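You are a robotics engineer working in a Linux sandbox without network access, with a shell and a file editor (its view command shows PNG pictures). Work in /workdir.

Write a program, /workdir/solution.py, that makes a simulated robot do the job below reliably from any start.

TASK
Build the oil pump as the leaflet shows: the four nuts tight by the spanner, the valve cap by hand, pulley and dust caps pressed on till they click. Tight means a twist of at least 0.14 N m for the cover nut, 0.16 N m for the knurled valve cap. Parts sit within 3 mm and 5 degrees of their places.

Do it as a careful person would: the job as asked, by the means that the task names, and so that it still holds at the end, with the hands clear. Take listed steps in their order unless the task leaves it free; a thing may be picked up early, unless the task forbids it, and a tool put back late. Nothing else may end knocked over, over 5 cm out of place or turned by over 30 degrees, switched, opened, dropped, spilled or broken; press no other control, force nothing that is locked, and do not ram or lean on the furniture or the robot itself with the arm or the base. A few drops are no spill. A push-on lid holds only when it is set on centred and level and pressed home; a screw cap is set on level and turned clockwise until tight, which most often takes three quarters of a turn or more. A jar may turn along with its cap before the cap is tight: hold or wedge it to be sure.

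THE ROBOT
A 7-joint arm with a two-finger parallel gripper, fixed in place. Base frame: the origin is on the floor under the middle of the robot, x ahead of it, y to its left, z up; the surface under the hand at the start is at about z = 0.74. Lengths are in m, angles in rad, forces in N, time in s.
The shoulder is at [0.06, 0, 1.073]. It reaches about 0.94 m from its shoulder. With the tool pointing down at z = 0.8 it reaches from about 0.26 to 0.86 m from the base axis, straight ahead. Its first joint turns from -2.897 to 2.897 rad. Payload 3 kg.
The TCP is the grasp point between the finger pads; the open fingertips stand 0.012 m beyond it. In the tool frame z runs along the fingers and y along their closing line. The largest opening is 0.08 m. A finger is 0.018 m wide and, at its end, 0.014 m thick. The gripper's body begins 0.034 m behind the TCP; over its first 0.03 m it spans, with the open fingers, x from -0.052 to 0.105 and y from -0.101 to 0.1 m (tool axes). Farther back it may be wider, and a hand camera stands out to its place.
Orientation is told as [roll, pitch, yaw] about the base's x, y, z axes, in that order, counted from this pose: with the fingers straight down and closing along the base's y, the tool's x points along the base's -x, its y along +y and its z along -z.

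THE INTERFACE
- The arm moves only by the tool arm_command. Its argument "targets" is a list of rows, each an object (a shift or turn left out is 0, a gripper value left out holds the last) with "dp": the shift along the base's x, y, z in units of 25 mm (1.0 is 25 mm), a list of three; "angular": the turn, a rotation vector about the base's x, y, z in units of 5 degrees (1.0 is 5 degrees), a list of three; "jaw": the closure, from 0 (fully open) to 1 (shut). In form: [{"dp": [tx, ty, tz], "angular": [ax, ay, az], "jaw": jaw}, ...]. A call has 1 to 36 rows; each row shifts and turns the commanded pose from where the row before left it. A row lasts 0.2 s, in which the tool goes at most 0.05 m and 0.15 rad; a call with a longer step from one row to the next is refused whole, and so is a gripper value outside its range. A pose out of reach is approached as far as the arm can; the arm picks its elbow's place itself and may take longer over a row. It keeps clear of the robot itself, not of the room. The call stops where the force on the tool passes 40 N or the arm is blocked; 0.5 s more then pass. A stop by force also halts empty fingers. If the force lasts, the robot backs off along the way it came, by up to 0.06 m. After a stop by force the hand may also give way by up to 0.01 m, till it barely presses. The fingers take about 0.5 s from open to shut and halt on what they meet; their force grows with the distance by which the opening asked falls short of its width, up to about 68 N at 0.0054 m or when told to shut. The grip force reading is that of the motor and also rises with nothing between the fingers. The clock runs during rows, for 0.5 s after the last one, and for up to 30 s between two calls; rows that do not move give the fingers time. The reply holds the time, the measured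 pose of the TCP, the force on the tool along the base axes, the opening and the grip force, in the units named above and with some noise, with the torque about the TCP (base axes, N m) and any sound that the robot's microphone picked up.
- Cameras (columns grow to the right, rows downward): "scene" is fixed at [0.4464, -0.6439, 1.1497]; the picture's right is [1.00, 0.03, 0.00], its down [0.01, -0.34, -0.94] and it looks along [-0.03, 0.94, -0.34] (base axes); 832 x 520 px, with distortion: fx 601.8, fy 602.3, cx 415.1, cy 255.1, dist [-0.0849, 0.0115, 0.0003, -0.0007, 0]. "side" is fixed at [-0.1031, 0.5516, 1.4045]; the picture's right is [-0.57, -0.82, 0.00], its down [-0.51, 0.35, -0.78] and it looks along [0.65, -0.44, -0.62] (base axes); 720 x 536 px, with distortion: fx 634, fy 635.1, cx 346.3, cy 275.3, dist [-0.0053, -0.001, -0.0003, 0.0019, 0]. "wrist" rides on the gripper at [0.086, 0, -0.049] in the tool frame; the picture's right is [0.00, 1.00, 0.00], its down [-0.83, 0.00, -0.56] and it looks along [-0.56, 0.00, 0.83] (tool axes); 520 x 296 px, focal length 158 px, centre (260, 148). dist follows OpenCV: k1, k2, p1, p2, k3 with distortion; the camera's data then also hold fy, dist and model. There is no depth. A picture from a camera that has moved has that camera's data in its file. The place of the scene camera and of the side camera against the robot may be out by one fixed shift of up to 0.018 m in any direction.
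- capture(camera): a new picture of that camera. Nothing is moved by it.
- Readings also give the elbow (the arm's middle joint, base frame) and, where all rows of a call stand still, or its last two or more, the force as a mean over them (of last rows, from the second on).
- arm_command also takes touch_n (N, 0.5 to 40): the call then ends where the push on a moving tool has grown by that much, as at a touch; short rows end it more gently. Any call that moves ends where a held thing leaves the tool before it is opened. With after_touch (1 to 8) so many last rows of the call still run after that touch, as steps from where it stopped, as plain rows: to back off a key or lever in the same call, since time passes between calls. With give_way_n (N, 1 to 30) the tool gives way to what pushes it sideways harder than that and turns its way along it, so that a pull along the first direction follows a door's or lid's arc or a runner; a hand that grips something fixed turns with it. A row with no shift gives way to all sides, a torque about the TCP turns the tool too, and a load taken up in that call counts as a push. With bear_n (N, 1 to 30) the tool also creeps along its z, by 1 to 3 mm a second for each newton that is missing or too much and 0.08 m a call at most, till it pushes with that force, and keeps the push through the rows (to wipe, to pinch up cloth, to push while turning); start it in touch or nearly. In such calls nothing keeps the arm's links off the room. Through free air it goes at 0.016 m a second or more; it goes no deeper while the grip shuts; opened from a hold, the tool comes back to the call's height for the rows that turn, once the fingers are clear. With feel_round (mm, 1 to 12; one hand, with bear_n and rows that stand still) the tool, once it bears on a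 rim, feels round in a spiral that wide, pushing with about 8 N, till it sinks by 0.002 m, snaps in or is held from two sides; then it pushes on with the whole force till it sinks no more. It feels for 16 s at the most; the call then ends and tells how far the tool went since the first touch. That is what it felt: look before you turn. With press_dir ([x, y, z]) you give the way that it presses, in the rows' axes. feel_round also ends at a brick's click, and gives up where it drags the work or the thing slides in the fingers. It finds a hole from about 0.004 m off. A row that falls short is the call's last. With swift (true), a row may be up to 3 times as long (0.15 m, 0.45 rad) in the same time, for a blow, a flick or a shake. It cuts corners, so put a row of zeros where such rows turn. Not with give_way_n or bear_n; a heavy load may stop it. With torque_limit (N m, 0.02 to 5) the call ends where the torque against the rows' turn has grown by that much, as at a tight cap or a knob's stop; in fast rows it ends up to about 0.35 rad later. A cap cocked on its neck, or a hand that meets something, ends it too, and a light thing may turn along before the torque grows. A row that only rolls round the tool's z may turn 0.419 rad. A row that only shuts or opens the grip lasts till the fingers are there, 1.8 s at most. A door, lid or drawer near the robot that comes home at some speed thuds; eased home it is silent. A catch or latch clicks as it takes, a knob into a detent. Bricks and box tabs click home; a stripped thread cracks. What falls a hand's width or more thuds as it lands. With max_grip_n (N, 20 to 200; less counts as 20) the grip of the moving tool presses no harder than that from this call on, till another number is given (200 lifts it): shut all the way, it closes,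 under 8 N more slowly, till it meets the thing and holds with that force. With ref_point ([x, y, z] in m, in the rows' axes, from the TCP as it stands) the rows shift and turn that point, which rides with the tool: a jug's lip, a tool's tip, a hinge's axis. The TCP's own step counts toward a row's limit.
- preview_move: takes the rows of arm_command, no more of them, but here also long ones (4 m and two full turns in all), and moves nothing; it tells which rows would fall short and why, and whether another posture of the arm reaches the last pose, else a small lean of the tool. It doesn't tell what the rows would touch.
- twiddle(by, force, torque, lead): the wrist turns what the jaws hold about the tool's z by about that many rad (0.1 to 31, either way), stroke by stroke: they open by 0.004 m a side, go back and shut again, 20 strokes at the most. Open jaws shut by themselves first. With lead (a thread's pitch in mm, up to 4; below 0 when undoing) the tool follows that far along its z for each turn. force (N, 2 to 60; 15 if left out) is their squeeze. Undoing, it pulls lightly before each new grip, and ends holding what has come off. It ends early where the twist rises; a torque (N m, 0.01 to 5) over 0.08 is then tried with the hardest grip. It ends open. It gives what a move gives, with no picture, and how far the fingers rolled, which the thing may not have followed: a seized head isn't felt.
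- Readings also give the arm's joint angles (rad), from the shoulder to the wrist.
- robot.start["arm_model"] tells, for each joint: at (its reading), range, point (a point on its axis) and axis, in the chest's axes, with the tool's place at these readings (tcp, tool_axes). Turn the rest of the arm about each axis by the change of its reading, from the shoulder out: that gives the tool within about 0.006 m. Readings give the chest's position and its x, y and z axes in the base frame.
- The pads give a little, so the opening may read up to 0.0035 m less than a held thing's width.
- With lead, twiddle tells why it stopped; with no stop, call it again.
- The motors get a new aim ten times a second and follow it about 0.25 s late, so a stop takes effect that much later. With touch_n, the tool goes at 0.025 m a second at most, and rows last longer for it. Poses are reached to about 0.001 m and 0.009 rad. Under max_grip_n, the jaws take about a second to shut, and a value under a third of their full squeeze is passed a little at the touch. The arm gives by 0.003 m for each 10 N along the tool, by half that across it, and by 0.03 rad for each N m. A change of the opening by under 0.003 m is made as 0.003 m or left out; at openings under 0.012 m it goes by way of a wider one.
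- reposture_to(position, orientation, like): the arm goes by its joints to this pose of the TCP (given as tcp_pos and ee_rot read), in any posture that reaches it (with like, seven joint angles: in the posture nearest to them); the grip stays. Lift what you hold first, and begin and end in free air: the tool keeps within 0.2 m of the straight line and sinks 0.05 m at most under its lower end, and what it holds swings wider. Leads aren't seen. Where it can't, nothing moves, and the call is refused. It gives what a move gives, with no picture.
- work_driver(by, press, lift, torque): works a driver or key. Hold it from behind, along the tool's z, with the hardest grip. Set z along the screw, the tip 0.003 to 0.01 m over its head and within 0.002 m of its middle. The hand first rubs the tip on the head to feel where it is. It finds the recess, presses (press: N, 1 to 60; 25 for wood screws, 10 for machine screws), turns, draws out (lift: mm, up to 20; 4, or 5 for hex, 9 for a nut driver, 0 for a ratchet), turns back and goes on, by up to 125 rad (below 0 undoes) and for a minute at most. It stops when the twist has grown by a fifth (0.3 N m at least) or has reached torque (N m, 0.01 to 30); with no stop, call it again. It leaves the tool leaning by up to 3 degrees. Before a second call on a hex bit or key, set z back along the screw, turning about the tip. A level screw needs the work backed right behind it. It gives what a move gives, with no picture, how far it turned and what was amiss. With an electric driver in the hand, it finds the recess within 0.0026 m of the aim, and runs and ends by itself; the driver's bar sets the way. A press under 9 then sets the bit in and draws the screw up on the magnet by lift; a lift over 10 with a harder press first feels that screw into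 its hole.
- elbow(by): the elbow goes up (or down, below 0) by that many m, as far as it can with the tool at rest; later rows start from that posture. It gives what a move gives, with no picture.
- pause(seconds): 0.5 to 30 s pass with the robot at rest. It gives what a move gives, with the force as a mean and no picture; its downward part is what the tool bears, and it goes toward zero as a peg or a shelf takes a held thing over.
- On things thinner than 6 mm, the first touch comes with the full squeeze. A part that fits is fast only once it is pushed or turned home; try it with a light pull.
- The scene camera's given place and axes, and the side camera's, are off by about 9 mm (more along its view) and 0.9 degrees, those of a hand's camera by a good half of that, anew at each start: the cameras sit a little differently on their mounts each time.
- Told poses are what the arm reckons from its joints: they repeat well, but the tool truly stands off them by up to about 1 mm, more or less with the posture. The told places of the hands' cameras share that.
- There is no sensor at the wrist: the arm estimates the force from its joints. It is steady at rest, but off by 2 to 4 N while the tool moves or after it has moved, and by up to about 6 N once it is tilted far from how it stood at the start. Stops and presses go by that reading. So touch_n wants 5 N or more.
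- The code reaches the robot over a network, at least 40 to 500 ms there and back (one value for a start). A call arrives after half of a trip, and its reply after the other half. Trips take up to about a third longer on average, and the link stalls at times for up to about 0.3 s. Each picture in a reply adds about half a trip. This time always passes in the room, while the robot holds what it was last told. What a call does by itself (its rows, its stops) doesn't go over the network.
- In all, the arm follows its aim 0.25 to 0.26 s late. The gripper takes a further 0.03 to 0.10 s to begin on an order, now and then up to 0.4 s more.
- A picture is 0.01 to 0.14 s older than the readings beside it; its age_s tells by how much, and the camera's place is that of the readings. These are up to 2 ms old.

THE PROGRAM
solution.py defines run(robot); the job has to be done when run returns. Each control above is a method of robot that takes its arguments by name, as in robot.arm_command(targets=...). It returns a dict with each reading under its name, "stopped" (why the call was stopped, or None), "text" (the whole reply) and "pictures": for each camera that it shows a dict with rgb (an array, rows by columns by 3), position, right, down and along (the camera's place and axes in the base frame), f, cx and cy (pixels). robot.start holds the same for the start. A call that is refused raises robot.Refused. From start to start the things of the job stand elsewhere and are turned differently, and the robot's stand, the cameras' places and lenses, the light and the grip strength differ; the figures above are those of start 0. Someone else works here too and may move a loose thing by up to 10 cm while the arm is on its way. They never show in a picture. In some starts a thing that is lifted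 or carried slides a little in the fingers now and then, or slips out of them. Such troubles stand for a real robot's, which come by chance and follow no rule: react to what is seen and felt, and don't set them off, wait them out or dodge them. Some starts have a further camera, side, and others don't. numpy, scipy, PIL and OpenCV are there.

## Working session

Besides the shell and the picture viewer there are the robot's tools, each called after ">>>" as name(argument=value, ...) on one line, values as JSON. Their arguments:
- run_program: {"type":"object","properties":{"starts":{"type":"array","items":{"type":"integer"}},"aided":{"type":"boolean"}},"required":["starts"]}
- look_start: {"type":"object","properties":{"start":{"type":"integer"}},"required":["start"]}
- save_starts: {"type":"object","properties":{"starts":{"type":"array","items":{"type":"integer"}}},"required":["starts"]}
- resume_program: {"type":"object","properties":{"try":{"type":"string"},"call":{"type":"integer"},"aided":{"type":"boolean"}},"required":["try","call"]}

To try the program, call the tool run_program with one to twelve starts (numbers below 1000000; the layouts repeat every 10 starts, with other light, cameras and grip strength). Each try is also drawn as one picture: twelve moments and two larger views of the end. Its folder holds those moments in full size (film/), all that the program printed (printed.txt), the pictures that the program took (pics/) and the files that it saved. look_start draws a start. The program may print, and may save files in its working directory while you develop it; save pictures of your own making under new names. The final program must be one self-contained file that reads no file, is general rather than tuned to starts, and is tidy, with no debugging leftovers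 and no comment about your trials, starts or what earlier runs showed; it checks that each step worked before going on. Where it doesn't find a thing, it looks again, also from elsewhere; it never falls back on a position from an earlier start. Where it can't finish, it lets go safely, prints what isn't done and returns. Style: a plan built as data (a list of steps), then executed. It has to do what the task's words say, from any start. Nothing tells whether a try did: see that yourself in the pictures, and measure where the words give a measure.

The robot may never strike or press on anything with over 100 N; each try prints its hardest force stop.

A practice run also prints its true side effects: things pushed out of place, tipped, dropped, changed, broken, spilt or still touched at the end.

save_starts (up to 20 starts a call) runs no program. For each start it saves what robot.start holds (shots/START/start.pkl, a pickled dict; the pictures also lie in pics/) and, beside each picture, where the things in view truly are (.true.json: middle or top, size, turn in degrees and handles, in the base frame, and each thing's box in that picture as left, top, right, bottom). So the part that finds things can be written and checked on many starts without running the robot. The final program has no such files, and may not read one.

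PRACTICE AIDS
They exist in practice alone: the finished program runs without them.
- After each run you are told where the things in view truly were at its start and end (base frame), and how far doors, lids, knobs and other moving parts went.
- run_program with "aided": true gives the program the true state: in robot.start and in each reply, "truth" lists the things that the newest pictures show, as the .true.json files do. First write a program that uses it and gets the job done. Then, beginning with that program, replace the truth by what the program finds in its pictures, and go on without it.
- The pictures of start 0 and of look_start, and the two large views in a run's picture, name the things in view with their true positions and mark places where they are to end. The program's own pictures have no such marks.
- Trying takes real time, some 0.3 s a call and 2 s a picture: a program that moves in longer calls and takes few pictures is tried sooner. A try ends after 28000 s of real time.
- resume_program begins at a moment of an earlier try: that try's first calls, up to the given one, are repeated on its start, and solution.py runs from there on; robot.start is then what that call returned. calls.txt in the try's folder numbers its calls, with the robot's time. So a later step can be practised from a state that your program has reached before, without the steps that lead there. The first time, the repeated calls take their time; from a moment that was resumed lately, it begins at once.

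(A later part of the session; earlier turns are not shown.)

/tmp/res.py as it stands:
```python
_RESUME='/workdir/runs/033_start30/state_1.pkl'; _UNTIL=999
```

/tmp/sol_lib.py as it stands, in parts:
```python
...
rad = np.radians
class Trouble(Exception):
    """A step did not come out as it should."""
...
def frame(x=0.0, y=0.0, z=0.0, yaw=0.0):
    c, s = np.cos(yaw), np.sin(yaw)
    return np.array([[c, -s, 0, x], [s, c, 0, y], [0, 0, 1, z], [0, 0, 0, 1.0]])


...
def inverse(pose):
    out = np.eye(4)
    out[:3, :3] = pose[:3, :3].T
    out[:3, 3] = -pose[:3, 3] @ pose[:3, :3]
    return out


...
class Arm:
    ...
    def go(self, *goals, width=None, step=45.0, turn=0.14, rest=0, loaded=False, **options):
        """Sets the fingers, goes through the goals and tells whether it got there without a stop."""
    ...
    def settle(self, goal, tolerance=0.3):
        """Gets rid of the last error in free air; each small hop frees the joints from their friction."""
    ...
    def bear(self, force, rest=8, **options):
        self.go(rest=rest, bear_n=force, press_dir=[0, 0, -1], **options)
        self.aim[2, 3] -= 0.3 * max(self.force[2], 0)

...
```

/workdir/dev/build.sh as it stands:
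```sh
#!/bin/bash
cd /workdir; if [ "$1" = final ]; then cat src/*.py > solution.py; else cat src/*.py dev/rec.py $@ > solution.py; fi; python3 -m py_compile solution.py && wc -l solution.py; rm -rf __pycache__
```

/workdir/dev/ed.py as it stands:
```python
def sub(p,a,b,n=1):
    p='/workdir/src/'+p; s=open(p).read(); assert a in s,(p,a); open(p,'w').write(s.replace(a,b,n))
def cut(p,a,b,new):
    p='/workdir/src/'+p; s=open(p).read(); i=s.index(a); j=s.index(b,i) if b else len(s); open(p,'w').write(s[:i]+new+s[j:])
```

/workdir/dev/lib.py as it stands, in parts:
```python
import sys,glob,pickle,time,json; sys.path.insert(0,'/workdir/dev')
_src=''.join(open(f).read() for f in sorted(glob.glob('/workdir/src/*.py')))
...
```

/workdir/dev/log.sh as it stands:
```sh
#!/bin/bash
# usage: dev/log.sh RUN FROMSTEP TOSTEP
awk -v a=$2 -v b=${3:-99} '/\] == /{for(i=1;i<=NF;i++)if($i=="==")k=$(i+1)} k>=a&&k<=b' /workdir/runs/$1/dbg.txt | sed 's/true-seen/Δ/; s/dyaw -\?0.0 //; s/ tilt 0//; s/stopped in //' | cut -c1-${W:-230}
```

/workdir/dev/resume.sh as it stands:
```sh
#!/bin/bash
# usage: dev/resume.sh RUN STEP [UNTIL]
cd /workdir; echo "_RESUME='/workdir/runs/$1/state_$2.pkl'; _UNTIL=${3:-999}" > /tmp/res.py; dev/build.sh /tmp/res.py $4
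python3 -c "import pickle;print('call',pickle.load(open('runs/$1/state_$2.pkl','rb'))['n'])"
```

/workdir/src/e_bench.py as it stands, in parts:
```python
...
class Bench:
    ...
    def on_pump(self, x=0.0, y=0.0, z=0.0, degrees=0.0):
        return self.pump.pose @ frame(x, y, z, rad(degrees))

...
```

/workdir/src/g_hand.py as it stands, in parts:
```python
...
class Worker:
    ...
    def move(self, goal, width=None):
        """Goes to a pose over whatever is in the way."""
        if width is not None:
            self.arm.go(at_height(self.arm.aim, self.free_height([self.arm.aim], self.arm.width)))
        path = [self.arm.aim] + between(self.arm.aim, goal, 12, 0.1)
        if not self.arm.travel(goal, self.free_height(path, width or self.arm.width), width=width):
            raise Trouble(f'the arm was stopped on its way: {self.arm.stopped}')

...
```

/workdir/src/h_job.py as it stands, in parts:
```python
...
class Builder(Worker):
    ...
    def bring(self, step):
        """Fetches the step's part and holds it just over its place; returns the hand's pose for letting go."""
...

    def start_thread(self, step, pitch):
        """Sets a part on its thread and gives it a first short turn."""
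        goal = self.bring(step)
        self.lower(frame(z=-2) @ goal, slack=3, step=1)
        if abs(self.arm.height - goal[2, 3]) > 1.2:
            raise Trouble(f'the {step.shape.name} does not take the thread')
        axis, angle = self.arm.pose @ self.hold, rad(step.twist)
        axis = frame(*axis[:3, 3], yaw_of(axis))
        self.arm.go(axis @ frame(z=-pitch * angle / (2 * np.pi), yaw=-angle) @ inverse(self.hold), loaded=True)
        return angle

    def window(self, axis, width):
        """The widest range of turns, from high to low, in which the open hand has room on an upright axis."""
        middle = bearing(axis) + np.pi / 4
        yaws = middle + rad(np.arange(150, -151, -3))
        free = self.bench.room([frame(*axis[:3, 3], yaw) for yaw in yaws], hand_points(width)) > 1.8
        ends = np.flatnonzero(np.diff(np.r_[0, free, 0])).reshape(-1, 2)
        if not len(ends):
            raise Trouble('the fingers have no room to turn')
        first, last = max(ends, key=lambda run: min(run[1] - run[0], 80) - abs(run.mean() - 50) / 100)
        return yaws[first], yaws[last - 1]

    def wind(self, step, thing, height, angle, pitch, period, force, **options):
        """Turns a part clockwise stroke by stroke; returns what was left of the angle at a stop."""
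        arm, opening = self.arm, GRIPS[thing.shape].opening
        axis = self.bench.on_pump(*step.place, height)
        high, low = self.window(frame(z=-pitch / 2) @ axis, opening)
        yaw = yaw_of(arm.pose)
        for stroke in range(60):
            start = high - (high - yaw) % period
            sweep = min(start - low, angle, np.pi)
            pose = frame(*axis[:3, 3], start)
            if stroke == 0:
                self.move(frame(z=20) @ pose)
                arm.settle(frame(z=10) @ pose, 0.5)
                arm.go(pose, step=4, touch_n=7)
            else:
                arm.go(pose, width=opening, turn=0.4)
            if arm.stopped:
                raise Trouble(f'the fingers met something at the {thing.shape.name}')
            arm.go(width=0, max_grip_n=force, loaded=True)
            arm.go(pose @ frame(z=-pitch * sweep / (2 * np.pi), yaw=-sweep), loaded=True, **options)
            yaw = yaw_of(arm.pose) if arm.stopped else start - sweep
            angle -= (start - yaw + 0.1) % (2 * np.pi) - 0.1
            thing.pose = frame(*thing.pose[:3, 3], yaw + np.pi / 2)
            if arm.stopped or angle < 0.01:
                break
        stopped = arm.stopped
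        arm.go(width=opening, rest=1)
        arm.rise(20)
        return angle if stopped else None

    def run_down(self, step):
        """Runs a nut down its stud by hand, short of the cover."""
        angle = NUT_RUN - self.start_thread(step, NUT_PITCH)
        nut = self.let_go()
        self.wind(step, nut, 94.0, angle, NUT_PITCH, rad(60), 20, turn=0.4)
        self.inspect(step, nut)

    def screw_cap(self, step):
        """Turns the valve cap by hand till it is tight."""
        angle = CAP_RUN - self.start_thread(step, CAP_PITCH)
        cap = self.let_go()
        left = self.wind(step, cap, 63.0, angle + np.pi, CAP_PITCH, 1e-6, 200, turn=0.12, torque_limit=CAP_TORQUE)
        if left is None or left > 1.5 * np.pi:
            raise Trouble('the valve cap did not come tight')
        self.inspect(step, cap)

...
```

```bash
cd /workdir && dev/log.sh 034_start30 1 1;  dev/log.sh 034_start30 2 10 | grep -E "stop|lowered|hold"; dev/log.sh 034_start30 11
```

```text
[66 t0] == 1 move parts out of the corners of the pump (0, 0) cpu 0
[75 t91] took (86.1,-23.1,10.0|13.1) 0.77 Δ [0.5, -0.1, -0.5] dyaw -0.1 hand (86.2,-26.3,43.7|95.4|0.0,-20.1) hold (-3.2,-0.0,-17.5|-82.5|-19.8,2.6) w12.1
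[79 t98] put down (155.5,-88.0,-0.1|15.0) hand (156.4,-91.0,33.7|97.6|-0.2,-20.0)
[90 t120] took (-43.1,125.0,0.3|0.0) 1.08 Δ [0.4, -0.2, 0.0] hand (-43.3,125.0,40.9|149.9) hold (0.3,0.0,-24.4|-150.0) w16.6
[92 t123] hold seen (0.0,-0.0,0.6|-0.0|-0.9,-1.6) 0.93 Δ [0.4, -0.2, -1.1] w16.6
[94 t126] lowered True (-14.8,0.0,30.9|30.0|0.3,-0.0) [-0.2  0.   0.9]
[111 t149] took (-9.9,161.0,0.4|0.0) 0.95 Δ [0.4, -0.0, 0.0] hand (-10.3,160.9,40.9|119.9) hold (0.2,0.0,-24.8|-120.0) w16.3
[113 t153] hold seen (0.1,-0.2,0.8|0.0|-1.4,-0.8) 0.48 Δ [0.5, -0.2, -0.7] tilt 1 w16.3
[115 t156] lowered True (15.1,0.1,31.3|60.0|-0.2,0.0) [ 1.4 -0.4  1.6]
[130 t176] took (247.4,-128.9,3.9|0.0) 1.19 Δ [0.3, 0.2, 0.0] hand (247.3,-128.8,58.2|120.3|0.3,0.2) hold (-0.3,0.0,-38.3|-120.0) w6.8
[132 t180] hold seen (-0.1,0.2,0.6|0.0|1.6,0.9) 0.18 Δ [1.9, 0.3, -1.5] w6.8
[137 t187]    stop: row 4: touch   z78.0 [0.0, 1.5, 1.5] w6.8
[138 t190]    stop: row 3: it sank and bears again, or is held from two sides   z66.7 [0.3, 0.4, 1.5] w6.8
[138 t190] lowered True (-41.9,-0.2,28.4|-29.8|-0.3,-0.2) [-1.17  0.4   5.57]
[155 t211] took (299.3,-124.0,4.0|0.0) 1.09 Δ [0.5, 0.1, 0.0] hand (299.0,-124.4,58.9|104.9) hold (-0.2,0.0,-38.9|-105.0) w6.8
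[157 t214] hold seen (-0.0,0.1,0.6|0.0|1.3,0.3) 0.63 Δ [1.3, 0.0, -0.7] w6.8
[162 t221]    stop: row 4: touch   z77.5 [-0.2, 1.0, 0.5] w6.8
[163 t227]    stop: row 3: it sank and bears again, or is held from two sides   z66.8 [-1.3, 1.1, 1.8] w6.8
[163 t227] lowered True (42.3,-0.0,27.9|-14.9|0.6,0.8) [-0.21  0.32  7.63]
[178 t246] took (-300.9,-132.4,14.3|174.4) 0.92 Δ [0.7, 0.9, -1.0] dyaw -0.4 hand (-300.8,-132.6,46.1|174.5) hold (-0.4,0.0,-16.1|0.0) w57.8
[180 t249] hold seen (0.5,0.0,-1.0|-0.0) 1.04 Δ [0.9, -0.2, 0.1] dyaw 0.1 w57.8
[185 t260]    stop: row 19: touch   z57.3 [0.5, 1.1, -4.8] w57.8
[185 t260] lowered True (-0.2,0.4,41.2|179.9|0.3,-0.2) [ 0.5  1.1 -4.8]
[200 t278] took (40.3,-80.7,-0.2|-0.7) 0.92 Δ [0.1, 0.2, 0.0] dyaw -0.3 hand (40.3,-81.2,87.5|149.3) hold (0.0,0.0,-72.4|-150.0) w10.7
[202 t280] hold seen (0.0,-0.0,-0.6|-0.0|-0.4,-0.6) 1.05 Δ [0.1, -1.1, 0.9] dyaw -0.2 w10.7
[205 t287] lowered True (-15.4,0.1,27.8|0.2) [ 1.4  0.8 -0.7]
[220 t307] took (18.4,-160.1,-0.4|12.4) 0.98 Δ [0.5, 0.2, 0.0] dyaw -0.4 hand (17.9,-160.3,62.5|162.6|0.2,0.1) hold (0.4,0.0,-47.0|-150.0) w11.1
[222 t310] hold seen (0.3,-0.1,0.8|0.0|0.2,0.4) 0.21 Δ [0.5, 0.5, -2.5] dyaw -5.1 tilt 1 w10.9
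[227 t319] lowered True (15.1,0.4,28.3|15.1|-0.2,-0.3) [-0.8  0.3  4.7]
[245 t346] took (-291.8,-32.6,25.6|174.4) 0.94 Δ [-0.0, 0.1, 0.0] dyaw -0.4 hand (-291.9,-32.6,52.3|174.3|0.1,-12.0) hold (-2.7,0.0,-11.0|0.0|0.0,12.0) w57.5
[247 t349] hold seen (0.0,0.0,0.0|-0.0) 0.88 Δ [0.6, -0.0, -0.1] w57.5
[251 t358] lowered True (0.1,0.5,62.5|-180.0) [ 0.4 -0.3  4.1]
[266 t378] took (-281.7,71.4,13.9|-5.5) 0.96 Δ [0.9, 0.2, -0.5] dyaw -0.5 hand (-281.2,71.7,43.5|174.6) hold (-0.2,0.0,-14.1|-180.0) w57.7
[268 t382] hold seen (-0.2,-0.0,-0.4|-0.0|-0.0,-0.3) 0.57 Δ [0.5, -0.7, 0.1] dyaw 0.1 w57.7
[270 t387] lowered True (0.5,0.3,62.0|-0.1) [ 0.3  0.7 -3.7]
[276 t394] == 11 run down a nut (42, 19) cpu 5
[280 t400] found (155.4,-87.1,-0.1|11.1) 1.18 Δ [0.6, 0.2, -0.5] dyaw -4.1
[280 t400] grasp (155.3,-87.2,14.3|161.1) -> (42.0,19.0,95.6|165.0)
[288 t412] took (155.2,-87.1,-0.1|9.1) 1.21 Δ [0.6, 0.1, -0.5] dyaw -2.0 hand (155.0,-87.1,30.5|158.8) hold (0.1,0.0,-14.0|-150.0) w12.3
[290 t415] hold seen (0.2,-0.1,-0.4|0.0|-1.0,-1.7) 0.60 Δ [-0.0, -0.6, -1.0] w12.3
[294 t421]    stop: row 5: touch   z96.9 [0.6, 0.4, 2.1] w12.3
[295 t426]    stop: row 3: it sank and bears again, or is held from two sides   z96.8 [0.5, -0.3, 2.2] w12.3
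[295 t426] lowered False (42.0,19.1,82.9|14.7|0.5,0.2) [-0.36  0.07  9.3 ]
[295 t426] PRINT run down a nut: the nut does not take the thread
[295 t426] end real 195
```

```bash
cd /workdir && cat > /tmp/e.py <<'E'
import sys; sys.path.insert(0,'/workdir/dev')
from ed import *
cut('h_job.py','    def start_thread(','    def window(','''    def start_thread(self, step, pitch):
        """Sets a part on its thread, gives it a first short turn and tries it with a light pull."""
        arm, goal, angle = self.arm, self.bring(step), rad(step.twist)
        for feel in (0, 2, 3):
            arm.go(frame(z=-3) @ goal, step=1.2, touch_n=6, loaded=True)
            if feel or arm.height > goal[2, 3] + 2.5:
                arm.bear(8, rest=3, feel_round=feel or 2)
            axis = frame(*(arm.pose @ self.hold)[:3, 3])
            arm.go(axis @ frame(z=-pitch * angle / (2 * np.pi), yaw=-angle) @ inverse(axis) @ arm.pose, loaded=True)
            on = arm.pose
            if not arm.go(frame(z=6) @ on, step=1, touch_n=6, loaded=True) and arm.height < on[2, 3] + 2:
                arm.go(on, loaded=True)
                return angle
            arm.settle(frame(z=step.entry - step.release + 4) @ goal)
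        raise Trouble(f'the {step.shape.name} does not take the thread')

''')
sub('h_job.py','''        self.wind(step, nut, 94.0, angle''','''        self.wind(step, nut, (89.5, 93.8), angle''')
sub('h_job.py','cap, 63.0,','cap, (63.0,),')
sub('h_job.py','thing, height, angle, pitch','thing, heights, angle, pitch')
sub('h_job.py','''        axis = self.bench.on_pump(*step.place, height)
        high, low = self.window(frame(z=-pitch / 2) @ axis, opening)
''','''        axes = [self.bench.on_pump(*step.place, height) for height in heights]
        windows = [(*self.window(frame(z=-pitch / 2) @ axis, opening), axis) for axis in axes]
        high, low, axis = max(windows, key=lambda window: (window[0] - window[1]) // rad(70))
''')
sub('h_job.py','''                self.move(frame(z=20) @ pose)
''','''                self.move(frame(z=22) @ pose)
''')
E
python3 /tmp/e.py; dev/resume.sh 034_start30 11
```

```text
1517 solution.py
call 276
```

>>> resume_program(try="034_start30", call=276, aided=true)

```text
start 30: the program ran to its end; ended at 723 s after 204 calls; force stops 0; side effects: none; picture: runs/035_start30/film.png
truly, at the start (base frame, m): bronze bush middle [0.61, 0.187, 0.749], turned 179.0 degrees; dowel pin middle [0.356, -0.103, 0.765], turned -85.0 degrees; bronze bush middle [0.646, 0.154, 0.749], turned -109.0 degrees; dowel pin middle [0.361, -0.155, 0.765], turned -85.0 degrees; shaft seal middle [0.582, -0.002, 0.745], turned -87.0 degrees; gear chamber middle [0.353, 0.446, 0.764], turned -96.0 degrees; copper gasket middle [0.452, 0.436, 0.767], turned -96.0 degrees; pump cover middle [0.557, 0.426, 0.764], turned -96.0 degrees; long-shaft gear middle [0.404, 0.104, 0.779], turned -151.0 degrees; short-shaft gear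 middle [0.325, 0.126, 0.763], turned 132.0 degrees; valve piston middle [0.359, 0.238, 0.748], turned -173.0 degrees; valve spring middle [0.51, -0.141, 0.765], turned -85.0 degrees; cover nut middle [0.406, -0.099, 0.759], turned -85.0 degrees; cover nut middle [0.411, -0.15, 0.759], turned -85.0 degrees; cover nut middle [0.462, 0.058, 0.755], turned 43.0 degrees; cover nut middle [0.46, -0.146, 0.759], turned -85.0 degrees
truly, at the end (base frame, m): dowel pin middle [0.485, 0.102, 0.789], turned -91.0 degrees; shaft seal middle [0.582, -0.002, 0.745], turned -87.0 degrees; gear chamber middle [0.485, 0.143, 0.79], turned -90.0 degrees; copper gasket middle [0.485, 0.144, 0.801], turned -90.0 degrees; pump cover middle [0.485, 0.144, 0.812], turned -90.0 degrees; long-shaft gear middle [0.404, 0.104, 0.779], turned -151.0 degrees; short-shaft gear middle [0.325, 0.126, 0.763], turned 132.0 degrees; valve piston middle [0.359, 0.238, 0.748], turned -173.0 degrees; valve spring middle [0.51, -0.142, 0.765], turned -85.0 degrees; cover nut middle [0.466, 0.186, 0.82], turned 180.0 degrees; cover nut middle [0.411, -0.151, 0.759], turned -85.0 degrees; cover nut middle [0.426, -0.04, 0.746], turned 0.0 degrees; knurled valve cap middle [0.56, -0.142, 0.762], turned -85.0 degrees; dust cap middle [0.646, 0.01, 0.747], turned 29.0 degrees; dust cap middle [0.613, -0.132, 0.761], turned -85.0 degrees; parts board middle [0.487, -0.164, 0.753], turned -85.0 degrees
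run down a nut: the arm was stopped on its way: stopped in row 7: the held thing left the tool; the commanded pose is now the measured one
```

```bash
cd /workdir && dev/log.sh 035_start30 11 | grep -v -E "found|took"
```

```text
[276 t0] == 11 run down a nut (42, 19) cpu 0
[280 t405] grasp (155.3,-86.7,14.3|159.7) -> (42.0,19.0,95.6|165.0)
[289 t418] hold seen (-0.2,0.1,0.1|-0.0|-0.4,-0.7) 1.25 Δ [0.9, 0.2, 0.6] dyaw 0.2 tilt 1 w12.3
[294 t425]    stop: row 7: touch   z95.4 [-0.1, -0.1, 1.4] w12.3
[296 t429]    stop: row 3: touch   z95.2 [1.1, 0.7, 1.8] w12.3
[299 t432] window [262. 169.]
[299 t432] window [298.  -2.]
[338 t511] wound None
[342 t514] inspect (42.0,19.0,74.4|-165.1) 1.16 Δ [0.3, -0.1, 0.2] dyaw 1.1
[342 t514] == 12 run down a nut (-42, -19) cpu 1
[344 t517] grasp (243.6,-78.8,28.5|155.2) -> (-42.0,-19.0,95.6|-120.0)
[354 t533] hold seen (-0.1,0.1,0.1|-0.0|-0.4,-0.7) 1.31 Δ [-0.0, 0.0, -0.7] dyaw 0.1 w12.3
[356 t536]    stop: row 7: touch   z95.6 [1.5, 0.6, 1.4] w12.3
[358 t540]    stop: row 3: touch   z95.4 [0.5, 0.3, -0.2] w12.3
[361 t543] window [256. 175.]
[361 t543] window [256. 175.]
[464 t700] wound None
[468 t705] inspect (-42.0,-19.0,74.4|-89.6) 1.12 Δ [0.3, -0.1, 0.0] dyaw -0.3
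[468 t705] == 13 run down a nut (-42, 19) cpu 1
[470 t708] grasp (290.5,-24.1,28.7|156.1) -> (-42.0,19.0,95.6|165.0)
[480 t723]    stop: row 7: the held thing left the tool thud  z133.9 [0.2, 0.5, 1.3] w0.0
[480 t723] PRINT run down a nut: the arm was stopped on its way: row 7: the held thing left the tool; the commanded pose is now the measured one
[480 t723] end real 203
```

```bash
cd /workdir && wc -l src/*.py && cat src/a_geometry.py src/b_shapes.py
```

```text
   70 src/a_geometry.py
  189 src/b_shapes.py
  274 src/c_eye.py
  132 src/d_arm.py
  122 src/e_bench.py
   98 src/f_grips.py
  212 src/g_hand.py
  267 src/h_job.py
   47 src/i_plan.py
 1411 total
"""Builds the oil pump with the wrist camera as the only eye.

Lengths are in mm and angles in rad. Poses are 4 x 4 matrices in the base frame. The hand frame
sits at the TCP with z up the fingers, y along their closing line and the camera on its -x side.
The pump frame sits on the bench under the gear bores, +x toward the valve, the ports at -y.
"""
from dataclasses import dataclass, field

import cv2
import numpy as np
from scipy.spatial.transform import Rotation

BENCH = 740.0
SHOULDER = np.array([60.0, 0.0, 1073.0])
rad = np.radians


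class Trouble(Exception):
    """A step did not come out as it should."""


# ---------------------------------------------------------------- poses

def frame(x=0.0, y=0.0, z=0.0, yaw=0.0):
    c, s = np.cos(yaw), np.sin(yaw)
    return np.array([[c, -s, 0, x], [s, c, 0, y], [0, 0, 1, z], [0, 0, 0, 1.0]])


def turned(x=0.0, y=0.0, z=0.0):
    pose = np.eye(4)
    pose[:3, :3] = Rotation.from_rotvec([x, y, z]).as_matrix()
    return pose


def inverse(pose):
    out = np.eye(4)
    out[:3, :3] = pose[:3, :3].T
    out[:3, 3] = -pose[:3, 3] @ pose[:3, :3]
    return out


def carry(pose, points):
    return np.asarray(points, float) @ pose[:3, :3].T + pose[:3, 3]


def wrap(angle, period=2 * np.pi):
    return (angle + period / 2) % period - period / 2


def yaw_of(pose):
    return np.arctan2(pose[1, 0] - pose[0, 1], pose[0, 0] + pose[1, 1])


def tilt_of(pose):
    return np.arccos(np.clip(pose[2, 2], -1, 1))


def turn_between(a, b):
    return Rotation.from_matrix(b[:3, :3] @ a[:3, :3].T).as_rotvec()


def apart(a, b):
    """Level distance between two poses."""
    return np.hypot(*(a[:2, 3] - b[:2, 3]))


def at_height(pose, z):
    return frame(z=z - pose[2, 3]) @ pose


# ---------------------------------------------------------------- what the things look like

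def span(a, b, spacing):
    return np.linspace(a, b, int(np.ceil(abs(b - a) / spacing)) + 1)


def grid(xs, ys, zs):
    return np.stack(np.meshgrid(xs, ys, zs), -1).reshape(-1, 3)


def ring(r, z, x=0.0, y=0.0, arc=(0, 360)):
    """Points on a level circle, each with its tangent."""
    span = rad(arc[1] - arc[0])
    n = int(np.clip(span * r / 2.2, 2 * span, 5 * span))
    a = rad(arc[0]) + (np.arange(n) + 0.5) * span / n
    return np.c_[x + r * np.cos(a), y + r * np.sin(a), np.full(n, z), -np.sin(a), np.cos(a), 0 * a]


def line(a, b, z, spacing=5.0):
    a, b = np.array(a, float), np.array(b, float)
    length = np.linalg.norm(b - a)
    n = max(1, round(length / spacing))
    points = a + (b - a) * (np.arange(n)[:, None] + 0.5) / n
    return np.c_[points, np.full(n, z), np.tile(np.r_[(b - a) / length, 0], (n, 1))]


def rectangle(hx, hy, corner, z, x=0.0, y=0.0, spacing=5.0):
    ax, ay = hx - corner, hy - corner
    return np.vstack([line((x - ax, y + s * hy), (x + ax, y + s * hy), z, spacing) for s in (-1, 1)]
                     + [line((x + s * hx, y - ay), (x + s * hx, y + ay), z, spacing) for s in (-1, 1)])


def moved(pose, edges):
    return np.c_[carry(pose, edges[:, :3]), edges[:, 3:] @ pose[:3, :3].T]


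def around(edges, count):
    return np.vstack([moved(frame(yaw=k * 2 * np.pi / count), edges) for k in range(count)])


def box(x, y, z0, z1, hx, hy, corner=0.0):
    return x, y, z0, z1, hx, hy, corner


def rod(r, z0, z1, x=0.0, y=0.0):
    return box(x, y, z0, z1, r, r, r)


@dataclass(eq=False)
class Shape:
    """A kind of thing, standing upright on its origin."""
    name: str
    solids: list                # upright boxes with rounded corners
    edges: list                 # edges that show in a picture
    paint: list                 # (colour, points that have it)
    period: float = 0.0         # the turn after which it looks the same; 0 if it is round
    usual: float = 0.85         # how well its edges and colours match in a plain view
    perch: float = 0.0          # its height over a board where it has a hole or rests there

    def __post_init__(self):
        self.solids = np.array(self.solids, float)
        self.edges = np.vstack(self.edges)
        self.height = self.solids[:, 3].max()
        x, y, _, _, hx, hy, corner = self.solids.T
        self.radius = (np.hypot(abs(x) + hx - corner, abs(y) + hy - corner) + corner).max()
        self.rims = np.vstack([(ring(r, z, x, y) if r == hx else rectangle(hx, hy, 0, z, x, y))[:, :3]
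                               for x, y, z0, z1, hx, hy, r in self.solids for z in (z0, z1)])

    def outline(self, eye):
        """The edges, with the sides and feet of the round middle parts as they show from an eye."""
        edges, distance = [self.edges], np.hypot(*eye[:2])
        for x, y, z0, z1, hx, _, r in self.solids:
            if x == y == 0 and r == hx and distance > r + 0.3 * abs(eye[2] - z1):
                z = span(z0 + 2, z1 - 2, 3)
                for a in np.arctan2(eye[1], eye[0]) + np.arccos(r / distance) * np.array([-1, 1]):
                    edges.append(np.c_[np.outer(z * 0 + r, [np.cos(a), np.sin(a)]), z, 0 * z, 0 * z, z * 0 + 1])
                edges.append(ring(r, z0 + 0.5))
        return np.vstack(edges)


@dataclass(eq=False)
class Thing:
    shape: Shape
    pose: np.ndarray
    score: float = 0.0

    @property
    def middle(self):
        return carry(self.pose, [0, 0, self.shape.height / 2])

    def gap(self, points):
        """How far points are from the thing, below zero inside. Heights are surer, so they count threefold."""
        p = carry(inverse(self.pose), points).astype(np.float32)
        nearest = np.full(p.shape[:-1], np.inf, np.float32)
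        for x, y, z0, z1, hx, hy, corner in self.shape.solids.tolist():
            dx, dy = abs(p[..., 0] - x) - (hx - corner), abs(p[..., 1] - y) - (hy - corner)
            level = np.hypot(np.maximum(dx, 0), np.maximum(dy, 0)) + np.minimum(np.maximum(dx, dy), 0) - corner
            nearest = np.minimum(nearest, np.maximum(level, 3 * np.maximum(z0 - p[..., 2], p[..., 2] - z1)))
        return nearest


def gaps(points, things, most=10.0):
    """The gap from each point to the bench or the nearest of the things, up to a limit."""
    nearest = np.minimum(3 * (points[..., 2] - BENCH), most)
    low, high = points.reshape(-1, 3).min(0, initial=np.inf), points.reshape(-1, 3).max(0, initial=-np.inf)
    for thing in things:
        rims = carry(thing.pose, thing.shape.rims)
        near, far = rims.min(0) - most, rims.max(0) + most
        if (near < high).all() and (far > low).all():
            close = ((points > near) & (points < far)).all(-1)
            nearest[close] = np.minimum(nearest[close], thing.gap(points[close]))
    return nearest


AREA = (15, -10, 410, 220)      # middle and half size of the bench's part that is searched, in the pump frame
PLATE_TOP, BOARD_TOP = 10, 14
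LEAFLET_LEAN = rad(25)
STUDS = [(42, 19), (-42, -19), (-42, 19), (42, -19)]
VALVE = (81.7, 0)
PORTS = [(22, -50.2), (-22, -50.2)]


def flange(z):
    return ([rectangle(54, 29, 9, z)] + [ring(4.7, z, x, y) for x, y in STUDS]
            + [ring(4.4, z, x) for x in (-42, 42)])


def pocket(z):
    return [ring(18.1, z, 15, arc=(-120, 120)), ring(18.1, z, -15, arc=(60, 300))]


def gear(name, top, end):
    tooth = [line((13, s * 2), (17.4, s * 0.9), 32.7, 2.2) for s in (-1, 1)]
    tooth += [ring(12, 32.7, arc=(0, 30)), ring(17.6, 32.7, arc=(-15, 15))]
    return Shape(name, [rod(6, 0, top), rod(17, 13, 32.5)], [around(np.vstack(tooth), 12), ring(end, top - 1)],
                 [('grey', ring(9.5, 33)), ('grey', ring(2, top))], rad(30), 0.42, -10)


def board(name, hx, hy):
    return Shape(name, [box(0, 0, 0, 14, hx, hy, 4)], [rectangle(hx, hy, 8, 14, spacing=12)],
                 [('wood', rectangle(hx - 7, hy - 7, 0, 14, spacing=40))], np.pi)


PUMP = Shape(
    'pump',
    [box(14, -10, 0, 10, 100, 62, 6), box(0, 0, 10, 40, 54, 29, 8), box(0, -45, 10, 22, 37.8, 17),
     box(62, 0, 10, 32, 12, 10), rod(14, 10, 44, *VALVE), rod(9.5, 44, 53, *VALVE)]
    + [rod(4, 40, 83, *p) for p in STUDS] + [rod(9.5, 22, 29, *p) for p in PORTS] + [rod(6, 29, 38, *p) for p in PORTS]
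    + [rod(7.5, 10, 16, x, y) for x in (-74, 102) for y in (-60, 40)],
    [rectangle(100, 62, 8, 10, 14, -10, 8), rectangle(54, 29.1, 9, 40), ring(6.65, 53, *VALVE), ring(9.4, 53, *VALVE),
     line((-37, -61.8), (37, -61.8), 22)] + [line((x, -61), (x, -33), 22) for x in (-37.8, 37.8)]
    + [ring(9.1, 40, x) for x in (-15, 15)] + [ring(4.05, 40, x) for x in (-42, 42)]
    + [ring(3.75, 38, *p) for p in PORTS] + [ring(2.95, 83, *p) for p in STUDS],
    [('blue', rectangle(7, 9, 0, 22, 0, -48)), ('grey', rectangle(30, 19, 0, 40, spacing=15))], 2 * np.pi, 0.75)
WIDE_BOARD = board('wide board', 115, 160)
NARROW_BOARD = board('narrow board', 100, 160)
LEAFLET = Shape('leaflet', [box(0, 40, 0, 300, 600, 40)], [line((-200, 0), (200, 0), 0, 12)],
                [('paper', line((-200, 6), (200, 6), 0, 40))], 2 * np.pi)
BUSH = Shape('bush', [rod(9, 0, 18)], [ring(9, 16.9), ring(6.5, 17.3)], [('bronze', ring(7.7, 18))])
DOWEL = Shape('dowel', [rod(4, 0, 42)], [ring(3.9, 41)], [('grey', ring(1.5, 42))], usual=0.73, perch=-10)
CHAMBER = Shape('chamber', [box(0, 0, 0, 20, 54, 29, 8)], flange(20) + pocket(20),
                [('grey', rectangle(30, 24, 22, 20))], np.pi)
LONG_GEAR = gear('long gear', 78, 5)
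SHORT_GEAR = gear('short gear', 46, 6)
GASKET = Shape('gasket', [box(0, 0, 0, 2, 54, 29, 8)], flange(1.7) + pocket(1.7),
               [('copper', rectangle(30, 24, 22, 2))], np.pi, perch=12)
COVER = Shape('cover', [box(0, 0, 0, 12, 54, 29, 8), rod(14, 12, 21, -15), rod(11.7, 12, 17.5, 15)],
              flange(12) + [ring(14, 21, -15), ring(11.3, 21, -15), ring(11.7, 16, 15)],
              [('blue', rectangle(30, 24, 22, 12))], 2 * np.pi)
NUT = Shape('nut', [rod(7.2, 0, 11)], [around(line((6.5, -3), (6.5, 3), 10.6, 2), 6), ring(4, 11)],
            [('grey', ring(5.4, 11))], rad(60), 0.72)
PISTON = Shape('piston', [rod(6, 0, 16)], [ring(5.9, 14.7)], [('grey', ring(3, 16))], usual=0.74)
SPRING = Shape('spring', [rod(6, 0, 23)], [ring(5.8, 22), ring(3.5, 22.7)], [('green', ring(4.7, 23))], usual=0.72)
VALVE_CAP = Shape('valve cap', [rod(13.4, 0, 17)], [ring(12.6, 16.6)], [('brass', ring(8, 17))], usual=0.68)
SEAL = Shape('seal', [rod(11, 0, 10)], [ring(11, 9.2), ring(6.4, 9.5)], [('black', ring(8.7, 10))], usual=0.7)
PULLEY = Shape('pulley', [rod(22, 0, 16)], [ring(22, 15.6), ring(5.1, 16)], [('grey', ring(14, 16))])
DUST_CAP = Shape('dust cap', [rod(9, 0, 14.5)], [ring(9, 13.8)], [('red', ring(5, 14.5))], usual=0.9)

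# The spanner's origin is under the middle of its shank, its open jaw at +x.
JAW = frame(62.85, 2.45, 4, rad(15))
SPANNER = Shape(
    'spanner', [box(-14, 0, 2, 6, 66, 6.5), rod(10.3, 0, 8.7, -88), rod(14.9, 1.5, 6.5, 61.3, 2)],
    [ring(7.24, 8.7, -88), ring(10.24, 8.7, -88, arc=(45, 315)),
     ring(14.85, 6.5, 61.3, 1.98, (55, 140)), ring(14.85, 6.5, 61.3, 1.98, (-135, -25))]
    + [line((-74, s * 5.9), (44, s * 7.1), 5) for s in (-1, 1)]
    + [moved(JAW, line((-3, s * 6.8), (9, s * 6.8), 2.5, 2)) for s in (-1, 1)],
    [('grey', line((-70, 0), (50, 0), 6, 10))], 2 * np.pi, perch=10)
```

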